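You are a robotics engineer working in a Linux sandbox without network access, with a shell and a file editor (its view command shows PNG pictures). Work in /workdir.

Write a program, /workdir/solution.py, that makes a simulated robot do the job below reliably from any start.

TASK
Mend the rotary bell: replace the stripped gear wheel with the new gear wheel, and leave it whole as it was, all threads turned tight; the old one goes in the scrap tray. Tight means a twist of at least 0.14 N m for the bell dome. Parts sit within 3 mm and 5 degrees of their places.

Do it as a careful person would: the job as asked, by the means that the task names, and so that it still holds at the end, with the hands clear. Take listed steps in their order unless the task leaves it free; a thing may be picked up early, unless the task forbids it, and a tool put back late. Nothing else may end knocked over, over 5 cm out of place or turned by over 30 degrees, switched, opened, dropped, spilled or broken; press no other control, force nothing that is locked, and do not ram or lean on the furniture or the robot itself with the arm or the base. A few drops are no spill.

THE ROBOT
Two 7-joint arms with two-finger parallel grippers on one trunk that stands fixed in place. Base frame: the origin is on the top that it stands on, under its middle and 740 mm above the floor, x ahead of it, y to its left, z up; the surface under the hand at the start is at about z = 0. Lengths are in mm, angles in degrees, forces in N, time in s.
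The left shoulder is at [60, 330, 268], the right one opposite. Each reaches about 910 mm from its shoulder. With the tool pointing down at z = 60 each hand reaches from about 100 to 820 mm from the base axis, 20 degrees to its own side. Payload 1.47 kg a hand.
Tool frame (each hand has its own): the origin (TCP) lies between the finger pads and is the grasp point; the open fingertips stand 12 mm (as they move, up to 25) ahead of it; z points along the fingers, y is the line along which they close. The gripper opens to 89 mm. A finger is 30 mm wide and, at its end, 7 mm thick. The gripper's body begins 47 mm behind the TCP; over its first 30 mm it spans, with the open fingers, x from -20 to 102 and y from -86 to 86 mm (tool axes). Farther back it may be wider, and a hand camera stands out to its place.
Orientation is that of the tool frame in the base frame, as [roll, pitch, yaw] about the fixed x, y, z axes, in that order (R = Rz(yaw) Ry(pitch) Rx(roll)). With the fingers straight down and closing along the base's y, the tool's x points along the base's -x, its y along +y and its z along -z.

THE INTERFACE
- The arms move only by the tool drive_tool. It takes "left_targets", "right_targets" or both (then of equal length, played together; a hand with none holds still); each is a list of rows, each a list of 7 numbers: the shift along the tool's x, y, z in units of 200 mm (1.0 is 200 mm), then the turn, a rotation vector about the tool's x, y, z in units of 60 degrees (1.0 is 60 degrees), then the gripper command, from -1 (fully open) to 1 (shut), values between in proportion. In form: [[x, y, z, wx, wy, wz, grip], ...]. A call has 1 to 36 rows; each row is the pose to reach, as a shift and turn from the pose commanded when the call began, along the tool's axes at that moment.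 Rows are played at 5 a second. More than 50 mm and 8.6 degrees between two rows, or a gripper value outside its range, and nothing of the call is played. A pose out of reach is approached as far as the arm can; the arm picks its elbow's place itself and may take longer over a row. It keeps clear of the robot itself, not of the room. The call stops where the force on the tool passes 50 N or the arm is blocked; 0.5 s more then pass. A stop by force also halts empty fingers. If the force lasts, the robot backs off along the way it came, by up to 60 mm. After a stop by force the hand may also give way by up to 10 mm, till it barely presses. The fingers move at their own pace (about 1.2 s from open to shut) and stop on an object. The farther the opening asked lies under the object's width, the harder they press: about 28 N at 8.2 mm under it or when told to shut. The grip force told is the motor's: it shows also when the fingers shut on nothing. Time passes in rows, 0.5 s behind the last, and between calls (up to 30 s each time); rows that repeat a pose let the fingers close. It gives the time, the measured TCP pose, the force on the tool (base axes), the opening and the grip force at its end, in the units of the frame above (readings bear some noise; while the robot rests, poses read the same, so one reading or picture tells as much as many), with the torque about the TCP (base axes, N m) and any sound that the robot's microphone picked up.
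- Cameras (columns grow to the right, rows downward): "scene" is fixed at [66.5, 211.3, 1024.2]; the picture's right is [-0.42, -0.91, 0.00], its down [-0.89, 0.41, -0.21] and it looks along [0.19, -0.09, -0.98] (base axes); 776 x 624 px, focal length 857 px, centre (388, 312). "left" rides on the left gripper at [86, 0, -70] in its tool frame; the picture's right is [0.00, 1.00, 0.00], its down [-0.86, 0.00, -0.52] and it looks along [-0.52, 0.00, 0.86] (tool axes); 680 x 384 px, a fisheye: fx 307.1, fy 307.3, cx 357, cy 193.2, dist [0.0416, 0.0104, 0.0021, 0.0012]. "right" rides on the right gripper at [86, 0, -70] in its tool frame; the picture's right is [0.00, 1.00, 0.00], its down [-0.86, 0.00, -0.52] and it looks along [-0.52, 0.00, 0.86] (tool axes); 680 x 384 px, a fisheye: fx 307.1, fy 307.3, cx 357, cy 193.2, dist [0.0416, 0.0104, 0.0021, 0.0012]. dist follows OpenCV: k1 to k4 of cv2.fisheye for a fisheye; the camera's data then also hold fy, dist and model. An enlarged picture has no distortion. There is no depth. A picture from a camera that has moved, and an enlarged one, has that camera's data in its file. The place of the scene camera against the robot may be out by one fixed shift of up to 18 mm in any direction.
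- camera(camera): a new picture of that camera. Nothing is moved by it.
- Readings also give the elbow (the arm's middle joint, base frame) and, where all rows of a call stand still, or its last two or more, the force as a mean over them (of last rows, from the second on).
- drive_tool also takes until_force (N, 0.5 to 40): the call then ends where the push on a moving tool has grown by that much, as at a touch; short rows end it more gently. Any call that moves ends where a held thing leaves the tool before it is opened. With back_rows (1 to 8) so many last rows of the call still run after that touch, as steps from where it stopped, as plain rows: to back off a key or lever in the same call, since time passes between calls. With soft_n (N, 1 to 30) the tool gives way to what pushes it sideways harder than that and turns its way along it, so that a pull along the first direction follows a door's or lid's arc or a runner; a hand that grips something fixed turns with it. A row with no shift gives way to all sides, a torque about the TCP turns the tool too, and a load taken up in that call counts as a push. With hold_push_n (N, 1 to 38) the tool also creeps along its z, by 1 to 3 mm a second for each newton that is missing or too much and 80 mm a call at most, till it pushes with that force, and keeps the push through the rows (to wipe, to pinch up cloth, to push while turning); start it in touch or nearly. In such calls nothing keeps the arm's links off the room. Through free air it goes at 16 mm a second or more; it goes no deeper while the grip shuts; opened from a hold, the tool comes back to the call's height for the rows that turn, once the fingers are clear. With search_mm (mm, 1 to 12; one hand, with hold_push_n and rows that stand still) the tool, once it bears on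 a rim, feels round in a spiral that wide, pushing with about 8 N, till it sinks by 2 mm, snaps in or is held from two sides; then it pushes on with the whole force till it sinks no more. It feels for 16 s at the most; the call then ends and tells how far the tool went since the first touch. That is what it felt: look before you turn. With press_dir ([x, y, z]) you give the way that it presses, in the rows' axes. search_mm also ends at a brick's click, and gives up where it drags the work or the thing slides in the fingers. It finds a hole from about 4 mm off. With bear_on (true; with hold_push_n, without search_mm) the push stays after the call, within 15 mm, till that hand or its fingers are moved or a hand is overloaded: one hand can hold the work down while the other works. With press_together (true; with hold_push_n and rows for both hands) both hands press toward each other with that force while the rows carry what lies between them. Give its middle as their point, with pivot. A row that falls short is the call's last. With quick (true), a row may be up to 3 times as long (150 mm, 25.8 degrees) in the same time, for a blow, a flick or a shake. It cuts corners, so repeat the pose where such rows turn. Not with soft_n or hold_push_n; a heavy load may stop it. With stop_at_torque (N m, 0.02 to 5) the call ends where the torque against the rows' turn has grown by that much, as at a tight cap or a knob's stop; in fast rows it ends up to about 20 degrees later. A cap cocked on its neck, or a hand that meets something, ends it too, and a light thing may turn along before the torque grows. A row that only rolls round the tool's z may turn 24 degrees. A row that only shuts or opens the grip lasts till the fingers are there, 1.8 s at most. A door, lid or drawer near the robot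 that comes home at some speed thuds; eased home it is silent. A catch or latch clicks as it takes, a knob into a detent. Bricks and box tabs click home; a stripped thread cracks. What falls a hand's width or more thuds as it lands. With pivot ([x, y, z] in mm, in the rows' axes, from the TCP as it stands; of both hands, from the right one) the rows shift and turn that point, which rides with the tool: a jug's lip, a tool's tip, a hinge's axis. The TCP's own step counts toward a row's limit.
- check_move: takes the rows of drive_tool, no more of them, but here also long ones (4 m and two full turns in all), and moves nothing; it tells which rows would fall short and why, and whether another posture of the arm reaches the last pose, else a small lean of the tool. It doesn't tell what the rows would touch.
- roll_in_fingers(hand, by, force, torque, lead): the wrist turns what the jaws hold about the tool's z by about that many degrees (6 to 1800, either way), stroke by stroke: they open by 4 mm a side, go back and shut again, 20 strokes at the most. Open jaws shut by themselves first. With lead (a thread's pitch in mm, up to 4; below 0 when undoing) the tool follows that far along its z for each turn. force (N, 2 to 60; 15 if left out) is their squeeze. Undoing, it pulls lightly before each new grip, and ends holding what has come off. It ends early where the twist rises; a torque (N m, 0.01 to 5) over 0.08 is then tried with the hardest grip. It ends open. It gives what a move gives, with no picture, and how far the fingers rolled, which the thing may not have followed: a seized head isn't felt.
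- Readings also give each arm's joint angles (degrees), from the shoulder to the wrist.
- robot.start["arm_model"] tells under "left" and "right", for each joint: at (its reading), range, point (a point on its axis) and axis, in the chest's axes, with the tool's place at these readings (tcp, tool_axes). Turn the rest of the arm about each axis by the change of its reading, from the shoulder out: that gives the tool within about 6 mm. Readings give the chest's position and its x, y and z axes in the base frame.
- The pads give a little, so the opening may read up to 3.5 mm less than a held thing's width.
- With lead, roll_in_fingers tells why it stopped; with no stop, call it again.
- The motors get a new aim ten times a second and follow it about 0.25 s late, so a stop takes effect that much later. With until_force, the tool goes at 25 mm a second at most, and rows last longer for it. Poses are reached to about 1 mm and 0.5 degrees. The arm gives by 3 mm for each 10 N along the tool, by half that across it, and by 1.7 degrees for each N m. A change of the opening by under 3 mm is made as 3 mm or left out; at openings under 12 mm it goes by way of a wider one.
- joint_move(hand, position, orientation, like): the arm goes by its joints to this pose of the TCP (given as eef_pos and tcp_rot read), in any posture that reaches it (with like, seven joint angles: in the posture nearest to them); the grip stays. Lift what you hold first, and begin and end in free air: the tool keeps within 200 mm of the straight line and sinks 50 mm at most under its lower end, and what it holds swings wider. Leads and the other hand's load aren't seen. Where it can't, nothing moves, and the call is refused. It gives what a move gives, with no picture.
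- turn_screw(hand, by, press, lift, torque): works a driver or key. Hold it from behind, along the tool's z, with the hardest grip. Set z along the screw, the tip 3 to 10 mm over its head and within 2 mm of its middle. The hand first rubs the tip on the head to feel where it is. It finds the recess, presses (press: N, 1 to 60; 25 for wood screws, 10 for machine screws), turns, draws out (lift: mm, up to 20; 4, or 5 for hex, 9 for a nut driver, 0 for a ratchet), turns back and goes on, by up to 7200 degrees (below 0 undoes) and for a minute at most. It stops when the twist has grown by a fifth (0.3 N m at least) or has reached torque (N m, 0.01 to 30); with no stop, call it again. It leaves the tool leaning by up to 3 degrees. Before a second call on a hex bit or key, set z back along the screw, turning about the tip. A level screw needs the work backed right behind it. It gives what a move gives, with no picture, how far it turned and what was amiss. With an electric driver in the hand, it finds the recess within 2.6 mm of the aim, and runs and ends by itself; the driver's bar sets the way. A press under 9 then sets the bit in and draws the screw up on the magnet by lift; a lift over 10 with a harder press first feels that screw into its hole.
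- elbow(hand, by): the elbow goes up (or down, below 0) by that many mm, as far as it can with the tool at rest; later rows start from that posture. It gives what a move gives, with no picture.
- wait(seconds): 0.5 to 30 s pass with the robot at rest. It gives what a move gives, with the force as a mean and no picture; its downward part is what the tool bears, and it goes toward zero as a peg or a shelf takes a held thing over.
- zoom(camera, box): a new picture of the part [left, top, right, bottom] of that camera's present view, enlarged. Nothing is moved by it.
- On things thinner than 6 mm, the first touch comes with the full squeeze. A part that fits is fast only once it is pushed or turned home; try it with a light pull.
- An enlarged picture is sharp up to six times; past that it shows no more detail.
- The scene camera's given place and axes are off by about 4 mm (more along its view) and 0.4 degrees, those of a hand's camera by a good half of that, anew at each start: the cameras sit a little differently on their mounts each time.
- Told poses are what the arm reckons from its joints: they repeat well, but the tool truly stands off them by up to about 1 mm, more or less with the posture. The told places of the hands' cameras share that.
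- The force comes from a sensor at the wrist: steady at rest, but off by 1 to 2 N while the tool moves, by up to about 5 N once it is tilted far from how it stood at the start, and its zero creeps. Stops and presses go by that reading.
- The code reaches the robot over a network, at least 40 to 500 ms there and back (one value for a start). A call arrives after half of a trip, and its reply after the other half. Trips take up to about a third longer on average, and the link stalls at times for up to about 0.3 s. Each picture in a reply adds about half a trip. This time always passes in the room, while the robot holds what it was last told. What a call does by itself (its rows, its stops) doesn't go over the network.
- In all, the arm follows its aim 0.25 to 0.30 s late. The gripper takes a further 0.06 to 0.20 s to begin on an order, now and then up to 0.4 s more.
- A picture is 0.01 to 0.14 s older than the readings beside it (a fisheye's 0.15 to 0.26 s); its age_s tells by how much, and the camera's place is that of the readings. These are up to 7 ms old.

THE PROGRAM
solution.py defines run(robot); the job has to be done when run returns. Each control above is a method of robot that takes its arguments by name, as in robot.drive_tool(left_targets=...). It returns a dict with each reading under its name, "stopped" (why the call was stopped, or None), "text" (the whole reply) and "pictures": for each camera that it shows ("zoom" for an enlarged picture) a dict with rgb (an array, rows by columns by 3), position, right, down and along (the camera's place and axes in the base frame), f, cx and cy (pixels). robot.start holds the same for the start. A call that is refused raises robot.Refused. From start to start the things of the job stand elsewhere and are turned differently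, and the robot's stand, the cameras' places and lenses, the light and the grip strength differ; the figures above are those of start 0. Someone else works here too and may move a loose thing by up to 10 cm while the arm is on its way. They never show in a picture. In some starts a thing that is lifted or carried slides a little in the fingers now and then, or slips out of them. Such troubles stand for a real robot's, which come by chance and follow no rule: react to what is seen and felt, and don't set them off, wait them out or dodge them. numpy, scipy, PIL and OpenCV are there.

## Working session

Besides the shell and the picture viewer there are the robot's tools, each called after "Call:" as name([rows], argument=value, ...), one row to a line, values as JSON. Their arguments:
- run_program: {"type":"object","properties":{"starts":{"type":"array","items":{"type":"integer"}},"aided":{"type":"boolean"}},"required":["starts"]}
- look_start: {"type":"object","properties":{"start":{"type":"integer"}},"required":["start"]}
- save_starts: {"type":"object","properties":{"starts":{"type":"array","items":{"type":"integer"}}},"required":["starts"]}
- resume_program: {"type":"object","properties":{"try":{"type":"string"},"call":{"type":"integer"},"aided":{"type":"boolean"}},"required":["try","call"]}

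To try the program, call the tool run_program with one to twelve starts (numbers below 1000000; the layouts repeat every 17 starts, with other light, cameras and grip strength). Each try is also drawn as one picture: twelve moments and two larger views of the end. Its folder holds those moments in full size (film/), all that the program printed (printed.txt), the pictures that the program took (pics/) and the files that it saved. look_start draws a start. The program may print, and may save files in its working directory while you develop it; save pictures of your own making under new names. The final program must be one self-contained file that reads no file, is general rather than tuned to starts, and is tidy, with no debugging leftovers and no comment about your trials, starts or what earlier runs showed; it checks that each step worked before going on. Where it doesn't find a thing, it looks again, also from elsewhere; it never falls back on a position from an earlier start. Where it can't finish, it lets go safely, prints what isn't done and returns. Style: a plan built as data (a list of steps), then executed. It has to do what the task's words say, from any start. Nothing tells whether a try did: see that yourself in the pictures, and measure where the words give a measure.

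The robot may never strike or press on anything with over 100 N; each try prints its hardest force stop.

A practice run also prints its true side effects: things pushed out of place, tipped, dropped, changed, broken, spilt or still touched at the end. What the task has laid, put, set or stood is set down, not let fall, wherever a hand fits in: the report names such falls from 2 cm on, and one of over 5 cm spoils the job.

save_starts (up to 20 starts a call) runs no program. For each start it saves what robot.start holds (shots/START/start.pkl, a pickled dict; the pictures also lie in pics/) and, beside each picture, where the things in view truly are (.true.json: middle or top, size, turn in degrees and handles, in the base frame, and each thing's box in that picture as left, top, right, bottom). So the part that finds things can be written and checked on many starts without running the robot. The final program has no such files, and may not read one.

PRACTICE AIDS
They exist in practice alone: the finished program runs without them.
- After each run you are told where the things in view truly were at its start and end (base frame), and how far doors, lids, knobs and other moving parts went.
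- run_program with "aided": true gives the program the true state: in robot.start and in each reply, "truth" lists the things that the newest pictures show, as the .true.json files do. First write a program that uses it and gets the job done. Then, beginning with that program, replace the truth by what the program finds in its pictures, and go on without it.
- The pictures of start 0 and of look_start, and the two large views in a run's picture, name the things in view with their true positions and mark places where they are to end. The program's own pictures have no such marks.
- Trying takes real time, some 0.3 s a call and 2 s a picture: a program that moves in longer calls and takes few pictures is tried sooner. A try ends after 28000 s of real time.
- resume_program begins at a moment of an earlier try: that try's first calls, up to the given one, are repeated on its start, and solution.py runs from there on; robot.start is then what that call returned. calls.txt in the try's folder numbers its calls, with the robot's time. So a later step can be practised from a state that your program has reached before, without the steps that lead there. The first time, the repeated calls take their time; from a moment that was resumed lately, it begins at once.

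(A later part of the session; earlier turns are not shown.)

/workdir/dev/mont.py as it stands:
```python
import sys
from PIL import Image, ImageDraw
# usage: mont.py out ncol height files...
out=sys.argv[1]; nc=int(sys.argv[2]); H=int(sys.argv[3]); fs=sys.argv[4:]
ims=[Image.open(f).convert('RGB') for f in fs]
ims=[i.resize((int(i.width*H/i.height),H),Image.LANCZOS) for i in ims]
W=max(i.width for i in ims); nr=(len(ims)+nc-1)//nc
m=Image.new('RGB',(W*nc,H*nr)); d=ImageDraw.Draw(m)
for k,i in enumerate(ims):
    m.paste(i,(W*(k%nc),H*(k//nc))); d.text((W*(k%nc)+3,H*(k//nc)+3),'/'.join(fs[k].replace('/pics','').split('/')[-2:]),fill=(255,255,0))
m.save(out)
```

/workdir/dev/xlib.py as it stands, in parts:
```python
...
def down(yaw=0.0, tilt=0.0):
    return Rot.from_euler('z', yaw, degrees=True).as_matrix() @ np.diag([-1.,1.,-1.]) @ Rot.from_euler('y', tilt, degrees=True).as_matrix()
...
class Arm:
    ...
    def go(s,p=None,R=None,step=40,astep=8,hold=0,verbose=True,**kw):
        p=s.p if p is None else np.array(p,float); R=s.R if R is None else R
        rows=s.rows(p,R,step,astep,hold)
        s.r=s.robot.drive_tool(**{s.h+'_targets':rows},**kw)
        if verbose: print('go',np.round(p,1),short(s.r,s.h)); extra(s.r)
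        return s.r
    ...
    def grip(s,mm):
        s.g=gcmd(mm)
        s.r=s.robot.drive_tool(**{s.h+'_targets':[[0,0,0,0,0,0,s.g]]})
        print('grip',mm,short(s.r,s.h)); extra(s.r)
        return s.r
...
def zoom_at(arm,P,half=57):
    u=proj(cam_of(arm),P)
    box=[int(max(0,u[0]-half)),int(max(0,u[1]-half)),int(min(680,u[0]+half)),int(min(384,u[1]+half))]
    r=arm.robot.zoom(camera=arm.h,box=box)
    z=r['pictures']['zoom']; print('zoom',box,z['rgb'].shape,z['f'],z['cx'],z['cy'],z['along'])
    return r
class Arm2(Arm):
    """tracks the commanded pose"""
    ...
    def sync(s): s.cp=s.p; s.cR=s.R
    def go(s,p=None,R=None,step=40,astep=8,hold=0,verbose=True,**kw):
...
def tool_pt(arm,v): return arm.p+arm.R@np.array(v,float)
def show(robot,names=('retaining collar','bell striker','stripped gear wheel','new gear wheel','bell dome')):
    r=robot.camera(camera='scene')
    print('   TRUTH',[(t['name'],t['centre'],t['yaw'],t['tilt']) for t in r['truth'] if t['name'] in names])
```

View /tmp/m.png

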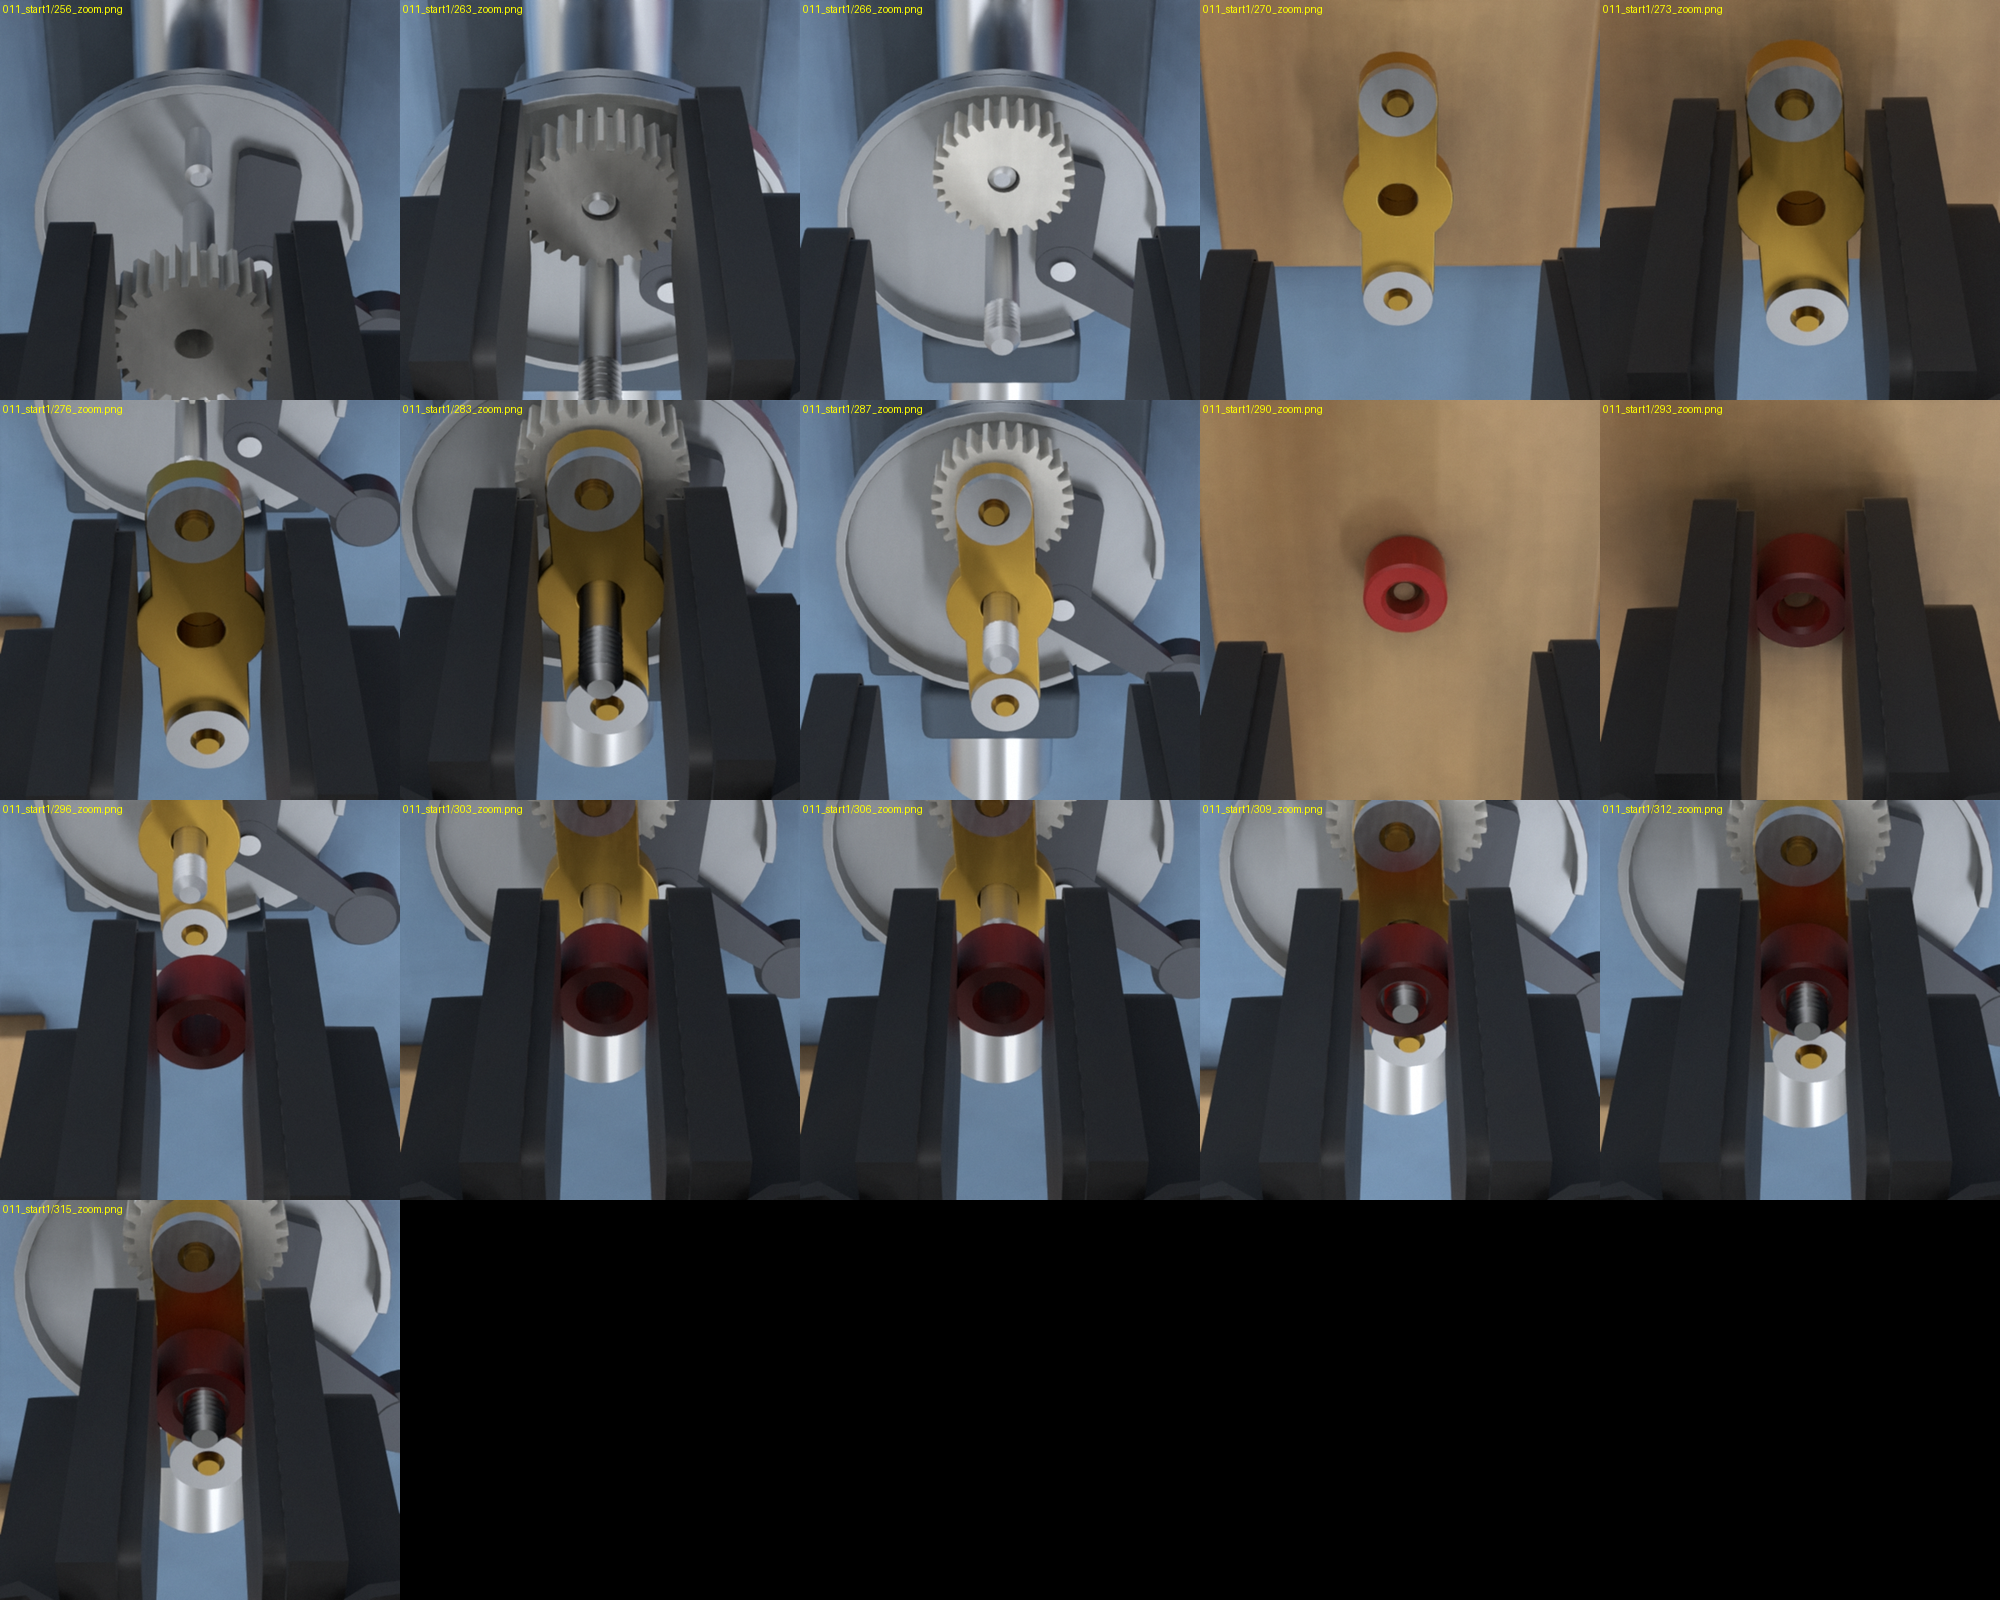

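```bash
cd /workdir; cat > dev/e10.py <<'E'
def run(robot):
    L=Arm2(robot,'left')
    B=np.array([318.1,169.3,0.]); Y=down(90)
    L.go(L.cp+[-0.7,0.3,0],step=1); 
    for k in range(5):
        L.go(L.cp-[0,0,1.2],step=0.6); show(robot,('retaining collar',))
        if 'click' in L.r['text']: break
    zoom_at(L,tool_pt(L,[0,0,22]),57)
    L.go(L.cp+[0,0,9],step=3); L.sync()
    L.go(L.cp+[0,0,3],step=0.6,until_force=2.5);show(robot,('retaining collar',))
    L.grip(30); L.go(B+[0,0,135],Y); zoom_at(L,B+[0,0,72],57); L.grip(89)
    D=np.array([257,328,0.])
    L.go(D+[0,0,135]); zoom_at(L,D+[0,0,14],80)
    L.go(D+[0,0,80]); zoom_at(L,D+[0,0,14],80)
    L.go(D+[0,0,23.5],step=10,until_force=5); zoom_at(L,D+[0,0,14],100)
    L.grip(48); zoom_at(L,D+[0,0,14],100)
    L.go(D+[0,0,135],step=15); zoom_at(L,tool_pt(L,[0,0,10]),100); show(robot)
    L.go(B+[0,0,135]); zoom_at(L,tool_pt(L,[0,0,10]),100); show(robot)
E
cat dev/xlib.py dev/e10.py > solution.py
```

```text
(no output)
```

Call:
resume_program(try="011_start1", call=279, aided=true)

```text
start 1: the program ran to its end; ended at 488 s after 33 calls; force stops 0; side effects: bell dome is still touched; picture: runs/012_start1/film.png
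truly, at the start (base frame, mm): new gear wheel middle [408.0, 33.0, 6.0], turned -35.0 degrees; bell dome middle [318.0, 170.0, 74.0], turned -90.0 degrees; bell scrap top [207.0, 149.0, 4.0], turned 43.0 degrees; thumb lever middle [296.0, 186.0, 56.0], turned to -0.0 degrees (shut 0.0, open 24.0); blue plug middle [387.0, -138.0, 6.0], turned 90.0 degrees; scrap tray middle [207.0, 149.0, 13.0], turned 43.0 degrees; blue lead middle [288.0, -170.0, 3.0]; bell parts board middle [388.0, 340.0, 10.0], turned -90.0 degrees; blue plug middle [387.0, -202.0, 6.0], turned 90.0 degrees; bell leaflet middle [605.0, 295.0, 133.0], turned -90.0 degrees; black plug middle [387.0, -248.0, 6.0], turned 90.0 degrees
truly, at the end (base frame, mm): new gear wheel middle [318.0, 156.0, 61.0], turned -35.0 degrees; bell striker middle [318.0, 170.0, 64.0], turned -88.0 degrees; retaining collar middle [318.0, 170.0, 77.0], turned -110.0 degrees; bell dome middle [317.0, 168.0, 125.0], turned 54.0 degrees; stripped gear wheel middle [207.0, 149.0, 10.0], turned -90.0 degrees; bell scrap top [207.0, 149.0, 4.0], turned 43.0 degrees; thumb lever middle [296.0, 186.0, 56.0], turned to -0.0 degrees (shut 0.0, open 24.0); scrap tray middle [207.0, 149.0, 13.0], turned 43.0 degrees; bell parts board middle [386.0, 340.0, 10.0], turned -90.0 degrees; bell leaflet middle [605.0, 295.0, 133.0], turned -90.0 degrees; black lead middle [288.0, -280.0, 3.0]; black plug middle [387.0, -312.0, 6.0], turned 90.0 degrees; white plug middle [387.0, -357.0, 6.0], turned 90.0 degrees; blue plug middle [387.0, -138.0, 6.0], turned 90.0 degrees; black plug middle [387.0, -248.0, 6.0], turned 90.0 degrees; blue plug middle [387.0, -202.0, 6.0], turned 90.0 degrees
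truly, parts that move: thumb lever turns from 0 (shut) to 24 (open) degrees: -0 at the start, -0 to -0 on the way, -0 at the end
0.0, 0.6, 0.0] T=[-0.07, 0.0, -0.01] op=29.5 gf=0.1 j=[24.5, -25.7, 7.5, 157.9, 4.5, 47.6, -61.9]
zoom [297, 144, 411, 258] (680, 680, 3) 1790.6 358.3 292.3 [ 0.0021  0.5187 -0.8549]
grip 89 t=472.6 pos=[317.3, 169.9, 135.0] rot=[180.0, 0.1, -90.2] F=[-0.1, 0.0, 0.2] T=[-0.01, -0.02, 0.0] op=88.8 gf=0.0 j=[24.5, -25.6, 7.7, 157.6, 4.4, 47.8, -61.7]
go [257. 328. 135.] t=474.5 pos=[256.5, 328.6, 135.4] rot=[180.0, 0.0, -90.1] F=[-0.1, -0.1, 0.2] T=[0.01, -0.01, 0.0] op=88.8 gf=0.0 j=[8.7, -58.3, -9.5, 174.7, -9.1, 63.5, -82.4]
zoom [276, 74, 436, 234] (680, 680, 3) 1221.5 344.2 509.9 [ 0.0015  0.5189 -0.8548]
go [257. 328.  80.] t=475.9 pos=[256.7, 328.8, 80.4] rot=[179.8, 0.1, -90.1] F=[-0.3, -0.1, 0.1] T=[0.01, -0.04, 0.0] op=88.8 gf=0.0 j=[7.6, -48.4, -11.3, 180.6, -11.5, 48.0, -82.3]
zoom [275, 117, 435, 277] (680, 680, 3) 1251.7 348.8 323.1 [ 5.000e-04  5.191e-01 -8.547e-01]
go [257.  328.   23.5] t=479.3 pos=[256.4, 329.4, 24.0] rot=[180.0, 0.2, -90.2] F=[-0.1, 0.0, 0.2] T=[-0.02, -0.02, 0.0] op=88.8 gf=0.1 j=[26.0, -31.9, -44.9, 181.1, -46.4, 31.2, -62.5]
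zoom [255, 176, 455, 376] (680, 680, 3) 903.8 347.2 55.2 [ 0.0009  0.5193 -0.8547]
grip 48 t=481.4 pos=[256.4, 329.4, 24.2] rot=[180.0, 0.1, -90.2] F=[-0.1, 0.3, 0.9] T=[-0.04, -0.01, 0.02] op=57.1 gf=25.0 j=[25.9, -32.0, -44.9, 181.1, -46.4, 31.2, -62.5]
zoom [255, 175, 455, 375] (680, 680, 3) 904.9 347.2 58.5 [ 0.0015  0.5191 -0.8548]
go [257. 328. 135.] t=484.2 pos=[256.7, 328.5, 136.2] rot=[180.0, 0.1, -90.2] F=[-0.2, 0.2, -0.6] T=[-0.03, -0.03, 0.0] op=57.1 gf=25.4 j=[28.5, -64.2, -30.8, 173.2, -29.5, 70.1, -65.4]
zoom [257, 178, 457, 378] (680, 680, 3) 901.7 339.9 48.8 [ 0.0014  0.5189 -0.8549]
   TRUTH [('new gear wheel', [318.0, 156.0, 61.0], -35.0, 0), ('bell striker', [318.0, 170.0, 64.0], -88.0, 0), ('retaining collar', [318.0, 170.0, 77.0], -110.0, 0), ('bell dome', [256.0, 327.0, 126.0], 54.0, 0), ('stripped gear wheel', [207.0, 149.0, 10.0], -90.0, 0)]
go [318.1 169.3 135. ] t=486.7 pos=[317.0, 169.5, 134.2] rot=[180.0, 0.1, -90.2] F=[0.0, 0.1, -0.2] T=[-0.03, -0.01, 0.01] op=57.1 gf=25.6 j=[53.6, -27.1, -22.3, 157.5, -13.4, 48.6, -47.7]
zoom [257, 178, 457, 378] (680, 680, 3) 901.7 339.9 48.8 [ 0.0011  0.5184 -0.8552]
   TRUTH [('new gear wheel', [318.0, 156.0, 61.0], -35.0, 0), ('bell striker', [318.0, 170.0, 64.0], -88.0, 0), ('retaining collar', [318.0, 170.0, 77.0], -110.0, 0), ('bell dome', [317.0, 168.0, 125.0], 54.0, 0), ('stripped gear wheel', [207.0, 149.0, 10.0], -90.0, 0)]
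```

```bash
cd /workdir; grep -v '^zoom' runs/012_start1/printed.txt | sed 's/ j=.*//' | cut -c1-250; tail -3 runs/012_start1/calls.txt; python3 dev/mont.py /tmp/m.png 5 400 runs/012_start1/pics/*_zoom.png
```

```text
go [318.  170.2  99.8] t=456.3 pos=[318.6, 169.9, 99.6] rot=[-180.0, 0.0, -89.6] F=[-4.8, 4.9, 16.9] T=[0.09, 0.08, -0.01] op=11.3 gf=23.7
go [318.  170.2  98.6] t=457.7 pos=[318.8, 169.5, 98.6] rot=[-180.0, 0.0, -89.6] F=[-4.8, 4.4, 16.9] T=[0.08, 0.09, 0.0] op=11.3 gf=23.4
   TRUTH [('retaining collar', [318.0, 170.0, 76.0], -112.0, 0)]
go [318.  170.2  97.4] t=459.4 pos=[318.7, 169.6, 97.3] rot=[179.9, 0.0, -89.7] F=[-6.8, 2.6, 17.3] T=[0.06, 0.12, 0.0] op=11.3 gf=23.8
   TRUTH [('retaining collar', [318.0, 170.0, 76.0], -112.0, 0)]
go [318.  170.2  96.2] t=461.1 pos=[318.6, 169.6, 97.3] rot=[-180.0, -0.1, -89.7] F=[-6.5, 1.9, 18.9] T=[0.02, 0.15, 0.01] op=11.3 gf=24.0
   TRUTH [('retaining collar', [318.0, 170.0, 76.0], -112.0, 0)]
go [318.  170.2  95. ] t=462.8 pos=[318.7, 169.3, 96.7] rot=[-180.0, -0.1, -89.7] F=[-7.6, 2.4, 21.3] T=[0.06, 0.14, 0.0] op=11.3 gf=23.5
   TRUTH [('retaining collar', [318.0, 170.0, 76.0], -112.0, 0)]
go [318.  170.2  93.8] t=464.4 pos=[318.7, 169.2, 96.5] rot=[-180.0, -0.1, -89.7] F=[-8.6, 3.2, 23.9] T=[0.05, 0.17, 0.01] op=11.3 gf=23.4
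   TRUTH [('retaining collar', [318.0, 170.0, 76.0], -112.0, 0)]
go [318.  170.2 102.8] t=466.5 pos=[318.3, 169.8, 96.7] rot=[-180.0, -0.1, -89.7] F=[1.4, -2.2, 1.7] T=[-0.05, 0.0, 0.0] op=11.3 gf=23.3
go [318.3 169.8  99.7] t=467.8 pos=[318.2, 170.0, 96.7] rot=[-180.0, -0.1, -89.7] F=[1.6, -2.5, -0.4] T=[-0.07, -0.01, 0.0] op=11.3 gf=22.9
      | stopped in row 3 (left hand): the force on the tool changed by as much as was asked; the commanded pose now lies on the row's line, as far along as the tool got
   TRUTH [('retaining collar', [318.0, 170.0, 77.0], -112.0, 0)]
grip 30 t=469.5 pos=[317.5, 170.8, 96.6] rot=[179.9, -0.1, -89.7] F=[0.0, 0.1, 0.0] T=[-0.02, 0.0, 0.0] op=29.5 gf=0.1
go [318.1 169.3 135. ] t=470.5 pos=[316.8, 170.4, 134.3] rot=[180.0, -0.1, -90.1] F=[0.0, 0.6, 0.0] T=[-0.07, 0.0, -0.01] op=29.5 gf=0.1
grip 89 t=472.6 pos=[317.3, 169.9, 135.0] rot=[180.0, 0.1, -90.2] F=[-0.1, 0.0, 0.2] T=[-0.01, -0.02, 0.0] op=88.8 gf=0.0
go [257. 328. 135.] t=474.5 pos=[256.5, 328.6, 135.4] rot=[180.0, 0.0, -90.1] F=[-0.1, -0.1, 0.2] T=[0.01, -0.01, 0.0] op=88.8 gf=0.0
go [257. 328.  80.] t=475.9 pos=[256.7, 328.8, 80.4] rot=[179.8, 0.1, -90.1] F=[-0.3, -0.1, 0.1] T=[0.01, -0.04, 0.0] op=88.8 gf=0.0
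go [257.  328.   23.5] t=479.3 pos=[256.4, 329.4, 24.0] rot=[180.0, 0.2, -90.2] F=[-0.1, 0.0, 0.2] T=[-0.02, -0.02, 0.0] op=88.8 gf=0.1
grip 48 t=481.4 pos=[256.4, 329.4, 24.2] rot=[180.0, 0.1, -90.2] F=[-0.1, 0.3, 0.9] T=[-0.04, -0.01, 0.02] op=57.1 gf=25.0
go [257. 328. 135.] t=484.2 pos=[256.7, 328.5, 136.2] rot=[180.0, 0.1, -90.2] F=[-0.2, 0.2, -0.6] T=[-0.03, -0.03, 0.0] op=57.1 gf=25.4
   TRUTH [('new gear wheel', [318.0, 156.0, 61.0], -35.0, 0), ('bell striker', [318.0, 170.0, 64.0], -88.0, 0), ('retaining collar', [318.0, 170.0, 77.0], -110.0, 0), ('bell dome', [256.0, 327.0, 126.0], 54.0, 0), ('stripped gear wheel', [207.0, 149.
go [318.1 169.3 135. ] t=486.7 pos=[317.0, 169.5, 134.2] rot=[180.0, 0.1, -90.2] F=[0.0, 0.1, -0.2] T=[-0.03, -0.01, 0.01] op=57.1 gf=25.6
   TRUTH [('new gear wheel', [318.0, 156.0, 61.0], -35.0, 0), ('bell striker', [318.0, 170.0, 64.0], -88.0, 0), ('retaining collar', [318.0, 170.0, 77.0], -110.0, 0), ('bell dome', [317.0, 168.0, 125.0], 54.0, 0), ('stripped gear wheel', [207.0, 149.
310 486.7 s drive_tool
311 486.9 s zoom
312 487.3 s camera
```

View /tmp/m.png

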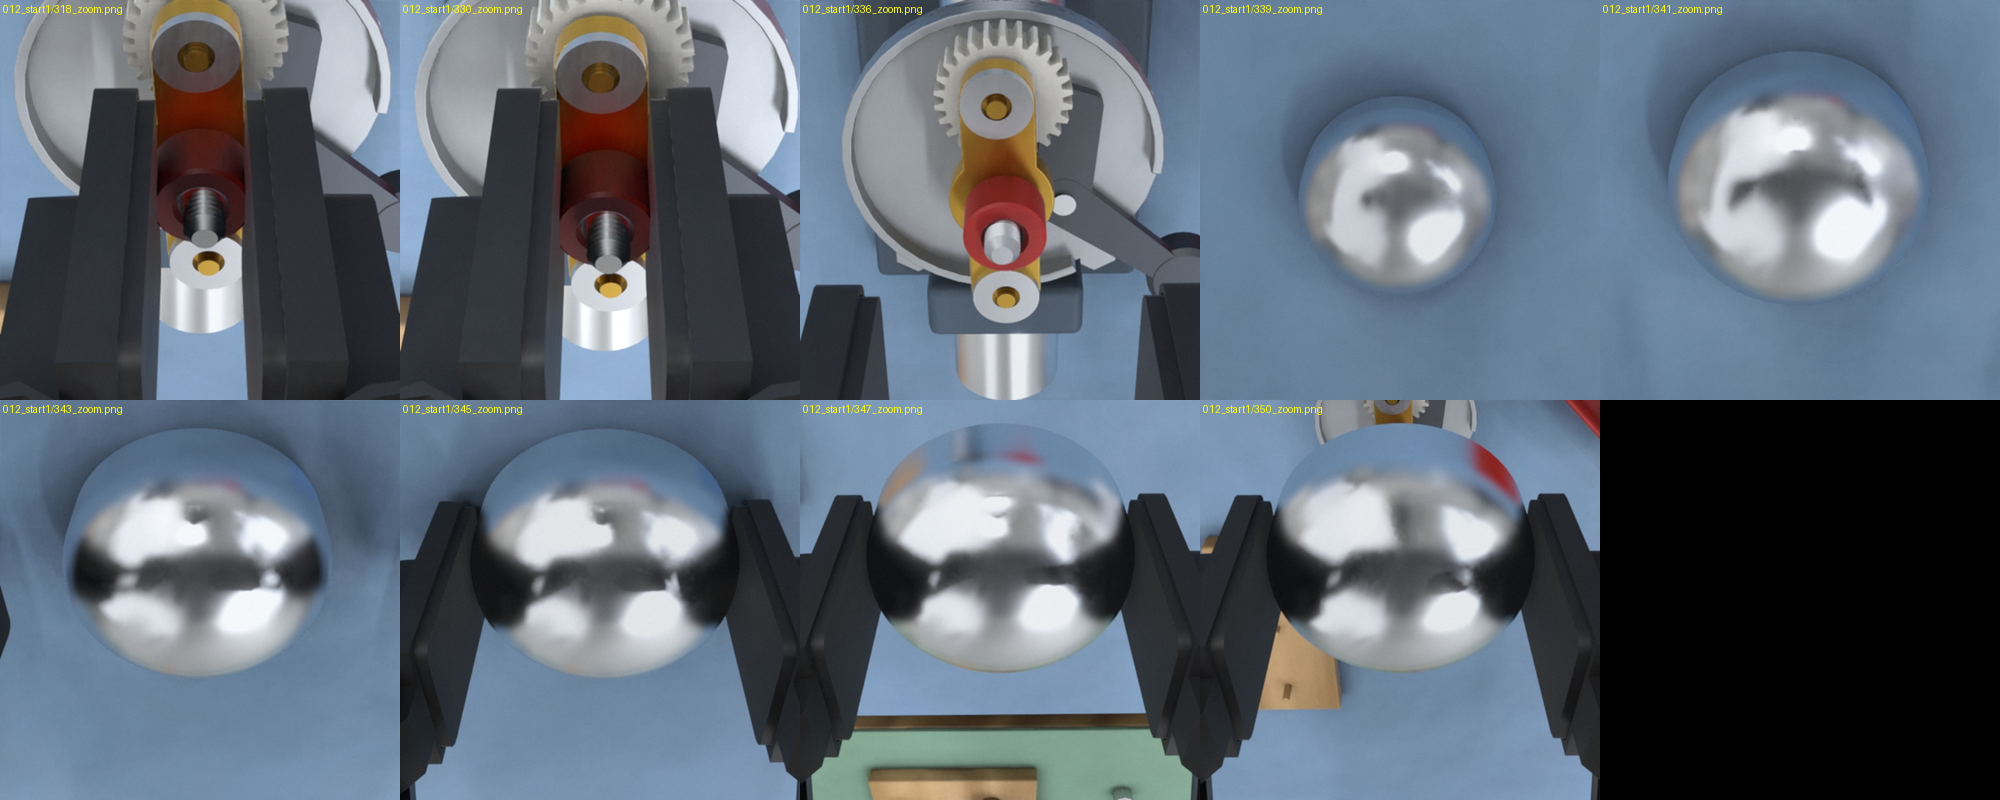

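```bash
cd /workdir; cat > dev/e11.py <<'E'
def run(robot):
    L=Arm2(robot,'left')
    B=np.array([318.1,169.4,0.]); Y=down(90)
    L.go(L.cp+[-0.7,0.3,7],step=2); L.sync()
    L.grip(20); L.go(B+[0,0,108],Y,step=3); L.grip(7); zoom_at(L,tool_pt(L,[0,0,22]),57); show(robot,('retaining collar',))
    for k in range(9):
        L.go(L.cp-[0,0,2],step=0.6); show(robot,('retaining collar',))
        if 'click' in L.r['text'] or L.r['left_wrist_force'][2]>36: break
    zoom_at(L,tool_pt(L,[0,0,22]),57)
    L.go(B+[0,0,108],step=3); L.grip(30);L.go(B+[0,0,135],Y); zoom_at(L,B+[0,0,72],57); show(robot); L.grip(75)
    D=np.array([257,328,0.])
    L.go(D+[0,0,135]); 
    L.go(D+[0,0,60]); zoom_at(L,D+[0,0,14],80)
    L.go(D+[0,0,23.5],step=10,until_force=5)
    L.grip(48); print(L.p-D)
    L.go(D+[0,0,135],step=15); zoom_at(L,tool_pt(L,[0,0,10]),100); show(robot)
    L.go(B+[0,0,135]); zoom_at(L,tool_pt(L,[0,0,10]),100); show(robot)
E
cat dev/xlib.py dev/e11.py > solution.py
```

```text
(no output)
```

Call:
resume_program(try="011_start1", call=279, aided=true)

```text
start 1: the program ran to its end; ended at 499 s after 42 calls; force stops 0; side effects: bell dome is still touched; picture: runs/013_start1/film.png
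truly, at the start (base frame, mm): new gear wheel middle [408.0, 33.0, 6.0], turned -35.0 degrees; bell dome middle [318.0, 170.0, 74.0], turned -90.0 degrees; bell scrap top [207.0, 149.0, 4.0], turned 43.0 degrees; thumb lever middle [296.0, 186.0, 56.0], turned to -0.0 degrees (shut 0.0, open 24.0); blue plug middle [387.0, -138.0, 6.0], turned 90.0 degrees; scrap tray middle [207.0, 149.0, 13.0], turned 43.0 degrees; blue lead middle [288.0, -170.0, 3.0]; bell parts board middle [388.0, 340.0, 10.0], turned -90.0 degrees; blue plug middle [387.0, -202.0, 6.0], turned 90.0 degrees; bell leaflet middle [605.0, 295.0, 133.0], turned -90.0 degrees; black plug middle [387.0, -248.0, 6.0], turned 90.0 degrees
truly, at the end (base frame, mm): new gear wheel middle [318.0, 156.0, 61.0], turned -35.0 degrees; bell striker middle [318.0, 170.0, 64.0], turned -87.0 degrees; retaining collar middle [318.0, 170.0, 75.0], turned -113.0 degrees; bell dome middle [317.0, 169.0, 125.0], turned 54.0 degrees; stripped gear wheel middle [207.0, 149.0, 10.0], turned -90.0 degrees; bell scrap top [207.0, 149.0, 4.0], turned 43.0 degrees; thumb lever middle [296.0, 186.0, 56.0], turned to -0.0 degrees (shut 0.0, open 24.0); scrap tray middle [207.0, 149.0, 13.0], turned 43.0 degrees; bell parts board middle [386.0, 340.0, 10.0], turned -90.0 degrees; bell leaflet middle [605.0, 295.0, 133.0], turned -90.0 degrees; black lead middle [288.0, -280.0, 3.0]; black plug middle [387.0, -312.0, 6.0], turned 90.0 degrees; white plug middle [387.0, -357.0, 6.0], turned 90.0 degrees; blue plug middle [387.0, -138.0, 6.0], turned 90.0 degrees; black plug middle [387.0, -248.0, 6.0], turned 90.0 degrees; blue plug middle [387.0, -202.0, 6.0], turned 90.0 degrees
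truly, parts that move: thumb lever turns from 0 (shut) to 24 (open) degrees: -0 at the start, -0 to -0 on the way, -0 at the end
 7.7, 157.7, 4.4, 47.8, -61.6]
zoom [297, 144, 411, 258] (680, 680, 3) 1790.6 358.3 292.3 [ 7.000e-04  5.189e-01 -8.549e-01]
   TRUTH [('new gear wheel', [318.0, 156.0, 61.0], -35.0, 0), ('bell striker', [318.0, 170.0, 64.0], -87.0, 0), ('retaining collar', [318.0, 170.0, 75.0], -113.0, 0), ('bell dome', [257.0, 328.0, 14.0], 53.0, 0), ('stripped gear wheel', [207.0, 149.0, 10.0], -90.0, 0)]
grip 75 t=485.8 pos=[317.0, 169.6, 134.6] rot=[179.9, 0.1, -90.2] F=[0.0, -0.1, 0.0] T=[0.01, -0.01, -0.01] op=74.4 gf=0.1 j=[24.6, -25.4, 7.7, 157.6, 4.4, 47.8, -61.6]
go [257. 328. 135.] t=487.6 pos=[256.2, 327.9, 134.2] rot=[180.0, -0.1, -90.2] F=[0.1, 0.1, -0.1] T=[-0.01, 0.01, 0.0] op=74.4 gf=0.0 j=[8.7, -58.2, -9.6, 174.8, -9.0, 63.3, -82.5]
go [257. 328.  60.] t=488.9 pos=[256.7, 327.7, 60.3] rot=[179.9, 0.1, -90.2] F=[-0.1, 0.1, 0.1] T=[-0.02, -0.03, -0.01] op=74.4 gf=0.0 j=[20.1, -45.1, -32.3, 180.9, -32.7, 44.6, -69.4]
zoom [276, 141, 436, 301] (680, 680, 3) 1233.4 344.2 218.4 [-5.000e-04  5.192e-01 -8.547e-01]
go [257.  328.   23.5] t=491.4 pos=[257.0, 328.6, 23.4] rot=[179.8, 0.2, -90.2] F=[-0.3, 0.0, 0.0] T=[0.0, -0.04, 0.01] op=74.4 gf=0.1 j=[26.3, -31.1, -44.6, 180.9, -45.8, 30.7, -62.5]
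grip 48 t=493.4 pos=[256.9, 328.7, 23.5] rot=[179.8, 0.2, -90.2] F=[-0.3, 0.3, 0.5] T=[0.01, -0.01, -0.01] op=57.1 gf=25.3 j=[26.3, -31.2, -44.6, 180.9, -45.8, 30.8, -62.6]
[-0.1  0.7 23.5]
go [257. 328. 135.] t=495.7 pos=[256.4, 327.9, 135.2] rot=[179.9, 0.1, -90.2] F=[-0.3, 0.0, -0.6] T=[0.0, -0.04, -0.01] op=57.1 gf=25.1 j=[28.6, -63.9, -31.0, 173.2, -29.6, 69.8, -65.2]
zoom [257, 178, 457, 378] (680, 680, 3) 901.7 339.9 48.8 [-1.000e-04  5.191e-01 -8.547e-01]
   TRUTH [('new gear wheel', [318.0, 156.0, 61.0], -35.0, 0), ('bell striker', [318.0, 170.0, 64.0], -87.0, 0), ('retaining collar', [318.0, 170.0, 75.0], -113.0, 0), ('bell dome', [256.0, 327.0, 126.0], 54.0, 0), ('stripped gear wheel', [207.0, 149.0, 10.0], -90.0, 0)]
go [318.1 169.4 135. ] t=498.3 pos=[317.4, 168.9, 133.8] rot=[179.9, 0.1, -90.2] F=[-0.2, -0.1, -0.4] T=[0.01, -0.02, 0.0] op=57.1 gf=24.6 j=[53.8, -26.8, -22.4, 157.3, -13.3, 48.7, -47.7]
zoom [257, 178, 457, 378] (680, 680, 3) 901.7 339.9 48.8 [-2.000e-04  5.190e-01 -8.548e-01]
   TRUTH [('new gear wheel', [318.0, 156.0, 61.0], -35.0, 0), ('bell striker', [318.0, 170.0, 64.0], -87.0, 0), ('retaining collar', [318.0, 170.0, 75.0], -113.0, 0), ('bell dome', [317.0, 169.0, 125.0], 54.0, 0), ('stripped gear wheel', [207.0, 149.0, 10.0], -90.0, 0)]
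```

```bash
cd /workdir; grep -v '^zoom' runs/013_start1/printed.txt | sed 's/ j=.*//' | cut -c1-250 | head -32; tail -3 runs/013_start1/calls.txt; python3 dev/mont.py /tmp/m.png 4 400 $(ls runs/013_start1/pics/*_zoom.png | sed -n 2,5p)
```

```text
go [318.  170.1 106.9] t=456.9 pos=[318.0, 170.4, 100.0] rot=[179.9, 0.0, -89.7] F=[1.1, -0.5, 0.2] T=[-0.02, -0.05, 0.0] op=11.3 gf=22.9
grip 20 t=458.3 pos=[317.7, 170.7, 99.6] rot=[179.9, 0.0, -89.7] F=[0.1, 0.0, 0.1] T=[-0.01, 0.0, 0.0] op=20.4 gf=0.0
go [318.1 169.4 108. ] t=459.7 pos=[317.5, 169.4, 107.6] rot=[179.9, 0.0, -90.2] F=[-0.1, 0.0, 0.2] T=[-0.01, -0.03, 0.0] op=20.4 gf=0.1
grip 7 t=460.8 pos=[317.4, 169.4, 107.5] rot=[179.9, 0.0, -90.2] F=[-0.1, 0.0, 0.2] T=[-0.01, -0.03, 0.0] op=6.7 gf=0.2
   TRUTH [('retaining collar', [318.0, 170.0, 77.0], -112.0, 0)]
go [318.1 169.4 106. ] t=463.1 pos=[317.8, 169.4, 105.6] rot=[-180.0, 0.0, -90.2] F=[0.2, 0.0, 1.2] T=[-0.03, -0.03, 0.0] op=6.7 gf=0.5
   TRUTH [('retaining collar', [318.0, 170.0, 77.0], -112.0, 0)]
go [318.1 169.4 104. ] t=464.9 pos=[318.1, 169.3, 105.5] rot=[-180.0, 0.0, -90.2] F=[-1.0, 0.7, 5.0] T=[-0.01, 0.0, -0.01] op=6.7 gf=0.1
   TRUTH [('retaining collar', [318.0, 170.0, 77.0], -112.0, 1)]
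go [318.1 169.4 102. ] t=466.8 pos=[318.5, 169.1, 105.6] rot=[-180.0, -0.1, -90.2] F=[-1.8, 0.3, 8.9] T=[-0.03, 0.03, 0.0] op=6.7 gf=0.2
   TRUTH [('retaining collar', [318.0, 170.0, 76.0], -112.0, 1)]
go [318.1 169.4 100. ] t=468.8 pos=[318.7, 168.9, 105.4] rot=[-179.9, -0.1, -90.2] F=[-3.9, 1.7, 14.0] T=[0.02, 0.08, -0.01] op=7.7 gf=1.3
   TRUTH [('retaining collar', [318.0, 170.0, 76.0], -112.0, 0)]
go [318.1 169.4  98. ] t=470.7 pos=[318.9, 168.8, 105.2] rot=[180.0, 0.0, -90.2] F=[-6.2, 3.1, 19.2] T=[0.06, 0.15, -0.01] op=7.9 gf=2.3
   TRUTH [('retaining collar', [318.0, 170.0, 76.0], -112.0, 0)]
go [318.1 169.4  96. ] t=472.6 pos=[318.4, 168.6, 105.4] rot=[180.0, 0.0, -90.2] F=[-9.2, 4.5, 25.2] T=[0.11, 0.21, 0.0] op=4.8 gf=16.0
   TRUTH [('retaining collar', [318.0, 170.0, 76.0], -113.0, 0)]
go [318.1 169.4  94. ] t=474.5 pos=[318.4, 168.6, 105.4] rot=[180.0, 0.0, -90.2] F=[-11.4, 5.7, 30.1] T=[0.15, 0.26, 0.0] op=4.8 gf=15.5
   TRUTH [('retaining collar', [318.0, 170.0, 76.0], -113.0, 0)]
go [318.1 169.4  92. ] t=476.3 pos=[318.4, 168.6, 105.3] rot=[180.0, 0.0, -90.2] F=[-13.5, 7.0, 35.1] T=[0.17, 0.3, 0.0] op=4.8 gf=15.6
   TRUTH [('retaining collar', [318.0, 170.0, 76.0], -113.0, 0)]
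go [318.1 169.4  90. ] t=478.2 pos=[318.4, 168.7, 105.1] rot=[179.9, 0.0, -90.2] F=[-15.5, 8.2, 40.3] T=[0.22, 0.38, 0.01] op=4.8 gf=15.6
   TRUTH [('retaining collar', [318.0, 170.0, 76.0], -113.0, 1)]
go [318.1 169.4 108. ] t=480.9 pos=[318.3, 168.5, 104.5] rot=[-179.9, -0.2, -90.2] F=[5.5, -4.5, -8.5] T=[-0.1, -0.18, -0.01] op=4.8 gf=16.0
      | heard: snap
grip 30 t=482.6 pos=[318.3, 168.6, 104.5] rot=[-179.8, -0.2, -90.2] F=[0.1, 0.0, 0.1] T=[-0.01, 0.0, 0.0] op=30.0 gf=0.0
go [318.1 169.4 135. ] t=483.6 pos=[316.9, 169.5, 135.0] rot=[180.0, 0.1, -90.2] F=[0.0, 0.0, 0.1] T=[0.0, -0.01, -0.01] op=30.0 gf=0.1
   TRUTH [('new gear wheel', [318.0, 156.0, 61.0], -35.0, 0), ('bell striker', [318.0, 170.0, 64.0], -87.0, 0), ('retaining collar', [318.0, 170.0, 75.0], -113.0, 0), ('bell dome', [257.0, 328.0, 14.0], 53.0, 0), ('stripped gear wheel', [207.0, 149.0
grip 75 t=485.8 pos=[317.0, 169.6, 134.6] rot=[179.9, 0.1, -90.2] F=[0.0, -0.1, 0.0] T=[0.01, -0.01, -0.01] op=74.4 gf=0.1
go [257. 328. 135.] t=487.6 pos=[256.2, 327.9, 134.2] rot=[180.0, -0.1, -90.2] F=[0.1, 0.1, -0.1] T=[-0.01, 0.01, 0.0] op=74.4 gf=0.0
go [257. 328.  60.] t=488.9 pos=[256.7, 327.7, 60.3] rot=[179.9, 0.1, -90.2] F=[-0.1, 0.1, 0.1] T=[-0.02, -0.03, -0.01] op=74.4 gf=0.0
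go [257.  328.   23.5] t=491.4 pos=[257.0, 328.6, 23.4] rot=[179.8, 0.2, -90.2] F=[-0.3, 0.0, 0.0] T=[0.0, -0.04, 0.01] op=74.4 gf=0.1
319 498.3 s drive_tool
320 498.5 s zoom
321 498.9 s camera
```

View /tmp/m.png

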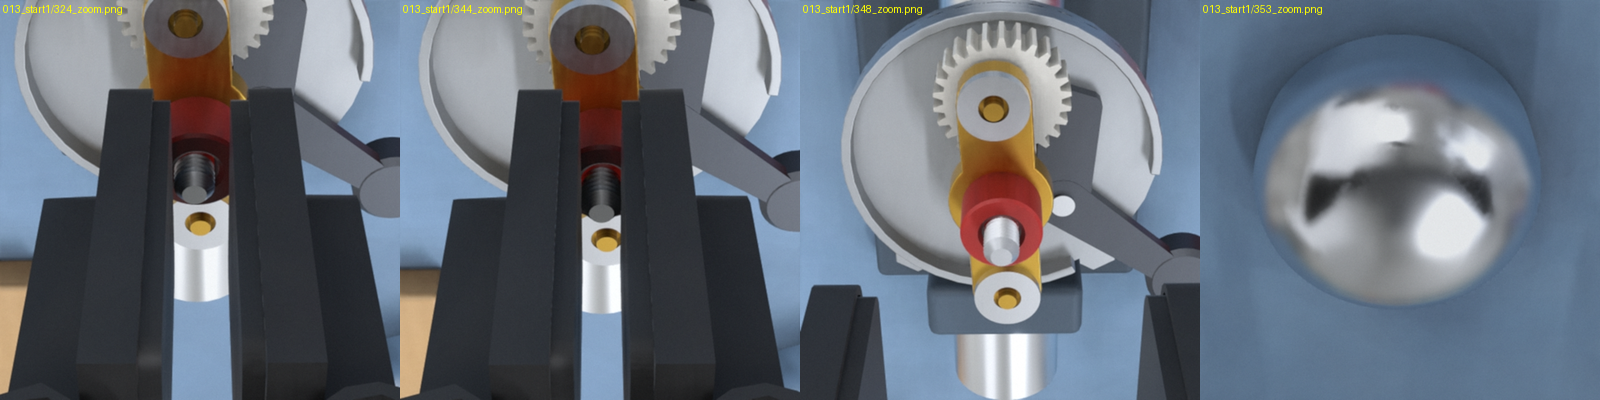

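```bash
cd /workdir; sed -n 279,285p runs/013_start1/calls.txt; cat > dev/e12.py <<'E'
def run(robot):
    L=Arm2(robot,'left')
    B=np.array([318.1,169.4,0.]); Y=down(90)
    L.go(B+[0,0,108],Y,step=3); L.grip(8.8); zoom_at(L,tool_pt(L,[0,0,22]),57); show(robot,('retaining collar',))
    L.go(B+[0,0,103],step=1,until_force=3)
    lean=np.zeros(2)
    for k in range(12):
        F=np.array(L.r['left_wrist_force'])
        L.go(L.cp+[0.15*F[0]+lean[0],0.15*F[1]+lean[1],-1.5],step=0.8,hold=2); 
        F=np.array(L.r['left_wrist_force']); lean+=0.08*F[:2]
        if 'heard' in L.r['text'] or L.r['left_wrist_force'][2]>36: break
    zoom_at(L,tool_pt(L,[0,0,22]),57);show(robot,('retaining collar',))
    L.go(B+[0,0,112],step=3); L.grip(30);L.go(B+[0,0,135],Y); zoom_at(L,B+[0,0,72],57); show(robot); 
E
cat dev/xlib.py dev/e12.py > solution.py
```

```text
279 455.2 s zoom
280 456.9 s drive_tool
281 458.3 s drive_tool
282 459.7 s drive_tool
283 460.8 s drive_tool
284 461.1 s zoom
285 461.4 s camera
```

Call:
resume_program(try="013_start1", call=282, aided=true)

```text
start 1: the program ran to its end; ended at 485 s after 20 calls; force stops 0; side effects: none; picture: runs/014_start1/film.png
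truly, at the start (base frame, mm): new gear wheel middle [408.0, 33.0, 6.0], turned -35.0 degrees; bell dome middle [318.0, 170.0, 74.0], turned -90.0 degrees; bell scrap top [207.0, 149.0, 4.0], turned 43.0 degrees; thumb lever middle [296.0, 186.0, 56.0], turned to -0.0 degrees (shut 0.0, open 24.0); blue plug middle [387.0, -138.0, 6.0], turned 90.0 degrees; scrap tray middle [207.0, 149.0, 13.0], turned 43.0 degrees; blue lead middle [288.0, -170.0, 3.0]; bell parts board middle [388.0, 340.0, 10.0], turned -90.0 degrees; blue plug middle [387.0, -202.0, 6.0], turned 90.0 degrees; bell leaflet middle [605.0, 295.0, 133.0], turned -90.0 degrees; black plug middle [387.0, -248.0, 6.0], turned 90.0 degrees
truly, at the end (base frame, mm): new gear wheel middle [318.0, 156.0, 61.0], turned -35.0 degrees; bell striker middle [318.0, 170.0, 64.0], turned -87.0 degrees; retaining collar middle [318.0, 170.0, 75.0], turned -113.0 degrees; bell dome middle [257.0, 328.0, 14.0], turned 53.0 degrees; stripped gear wheel middle [207.0, 149.0, 10.0], turned -90.0 degrees; bell scrap top [207.0, 149.0, 4.0], turned 43.0 degrees; thumb lever middle [296.0, 186.0, 56.0], turned to -0.0 degrees (shut 0.0, open 24.0); scrap tray middle [207.0, 149.0, 13.0], turned 43.0 degrees; bell parts board middle [386.0, 340.0, 10.0], turned -90.0 degrees; bell leaflet middle [605.0, 295.0, 133.0], turned -90.0 degrees; black lead middle [288.0, -280.0, 3.0]; black plug middle [387.0, -312.0, 6.0], turned 90.0 degrees; white plug middle [387.0, -357.0, 6.0], turned 90.0 degrees; blue plug middle [387.0, -138.0, 6.0], turned 90.0 degrees; black plug middle [387.0, -248.0, 6.0], turned 90.0 degrees; blue plug middle [387.0, -202.0, 6.0], turned 90.0 degrees
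truly, parts that move: thumb lever turns from 0 (shut) to 24 (open) degrees: -0 at the start, -0 to -0 on the way, -0 at the end
.8, 8.1, 159.8, 4.5, 40.9, -61.6]
go [318.  169.4 102.4] t=467.5 pos=[318.8, 168.9, 104.8] rot=[180.0, -0.1, -90.2] F=[-1.4, -0.1, 6.7] T=[-0.01, 0.04, 0.0] op=9.1 gf=1.1 j=[24.4, -20.7, 8.1, 159.7, 4.5, 40.8, -61.7]
go [317.7 169.4 100.9] t=469.1 pos=[318.8, 168.9, 104.6] rot=[179.9, -0.1, -90.2] F=[-2.3, 0.3, 8.9] T=[0.01, 0.07, -0.01] op=9.6 gf=1.8 j=[24.4, -20.6, 8.0, 159.7, 4.5, 40.8, -61.7]
go [317.1 169.5  99.4] t=471.4 pos=[318.5, 168.7, 104.3] rot=[-179.7, -0.2, -90.2] F=[-2.3, -0.5, 11.0] T=[-0.03, 0.07, 0.0] op=10.3 gf=17.7 j=[24.4, -20.8, 8.1, 160.1, 4.5, 40.2, -61.6]
go [316.2 169.4  97.9] t=473.7 pos=[318.5, 168.5, 104.3] rot=[-179.6, 0.2, -90.2] F=[-1.1, 1.8, 13.1] T=[0.04, 0.02, -0.01] op=10.3 gf=18.0 j=[24.3, -20.7, 8.5, 160.0, 4.1, 40.4, -61.0]
go [315.5 169.8  96.4] t=475.4 pos=[318.5, 168.5, 104.2] rot=[-179.5, 0.1, -90.2] F=[-2.0, 1.6, 17.0] T=[0.05, 0.05, 0.0] op=10.3 gf=17.9 j=[24.3, -20.8, 8.5, 160.1, 4.1, 40.2, -61.1]
go [314.5 170.3  94.9] t=477.2 pos=[318.3, 168.5, 104.2] rot=[-179.3, 0.1, -90.1] F=[0.0, 2.7, 18.1] T=[0.08, 0.0, 0.0] op=10.3 gf=18.0 j=[24.3, -21.0, 8.5, 160.3, 4.0, 40.0, -60.9]
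go [313.7 171.2  93.4] t=478.9 pos=[318.3, 169.0, 103.1] rot=[-179.3, 0.1, -90.2] F=[-2.9, 1.9, 21.0] T=[0.07, 0.0, 0.0] op=10.3 gf=18.2 j=[24.3, -20.8, 8.5, 160.4, 4.1, 39.7, -61.0]
      | heard: snap
zoom [299, 199, 413, 313] (680, 680, 3) 1727.6 346.0 -32.6 [ 0.0122  0.518  -0.8553]
   TRUTH [('retaining collar', [318.0, 170.0, 75.0], -113.0, 3)]
go [318.1 169.4 112. ] t=481.5 pos=[317.9, 169.4, 104.4] rot=[-179.8, -0.3, -90.2] F=[0.0, 0.2, 0.2] T=[-0.03, -0.02, 0.0] op=9.1 gf=0.0 j=[24.5, -21.0, 8.0, 160.2, 4.6, 40.4, -61.8]
      | stopped in row 5 (left hand): the held thing left the tool; the commanded pose is now the measured one
grip 30 t=482.9 pos=[318.0, 169.3, 104.3] rot=[-179.8, -0.3, -90.2] F=[-0.1, 0.2, 0.1] T=[-0.03, -0.03, -0.01] op=30.0 gf=0.1 j=[24.5, -21.0, 8.0, 160.2, 4.6, 40.4, -61.7]
go [318.1 169.4 135. ] t=483.9 pos=[319.4, 168.9, 134.5] rot=[-179.7, -0.3, -90.2] F=[-0.1, 0.1, 0.0] T=[-0.02, -0.02, -0.01] op=30.0 gf=0.0 j=[24.6, -25.3, 7.5, 157.7, 4.5, 47.1, -61.9]
zoom [303, 147, 417, 261] (680, 680, 3) 1786.4 321.5 274.4 [ 0.0052  0.5132 -0.8583]
   TRUTH [('new gear wheel', [318.0, 156.0, 61.0], -35.0, 0), ('bell striker', [318.0, 170.0, 64.0], -87.0, 0), ('retaining collar', [318.0, 170.0, 75.0], -113.0, 0), ('bell dome', [257.0, 328.0, 14.0], 53.0, 0), ('stripped gear wheel', [207.0, 149.0, 10.0], -90.0, 0)]
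```

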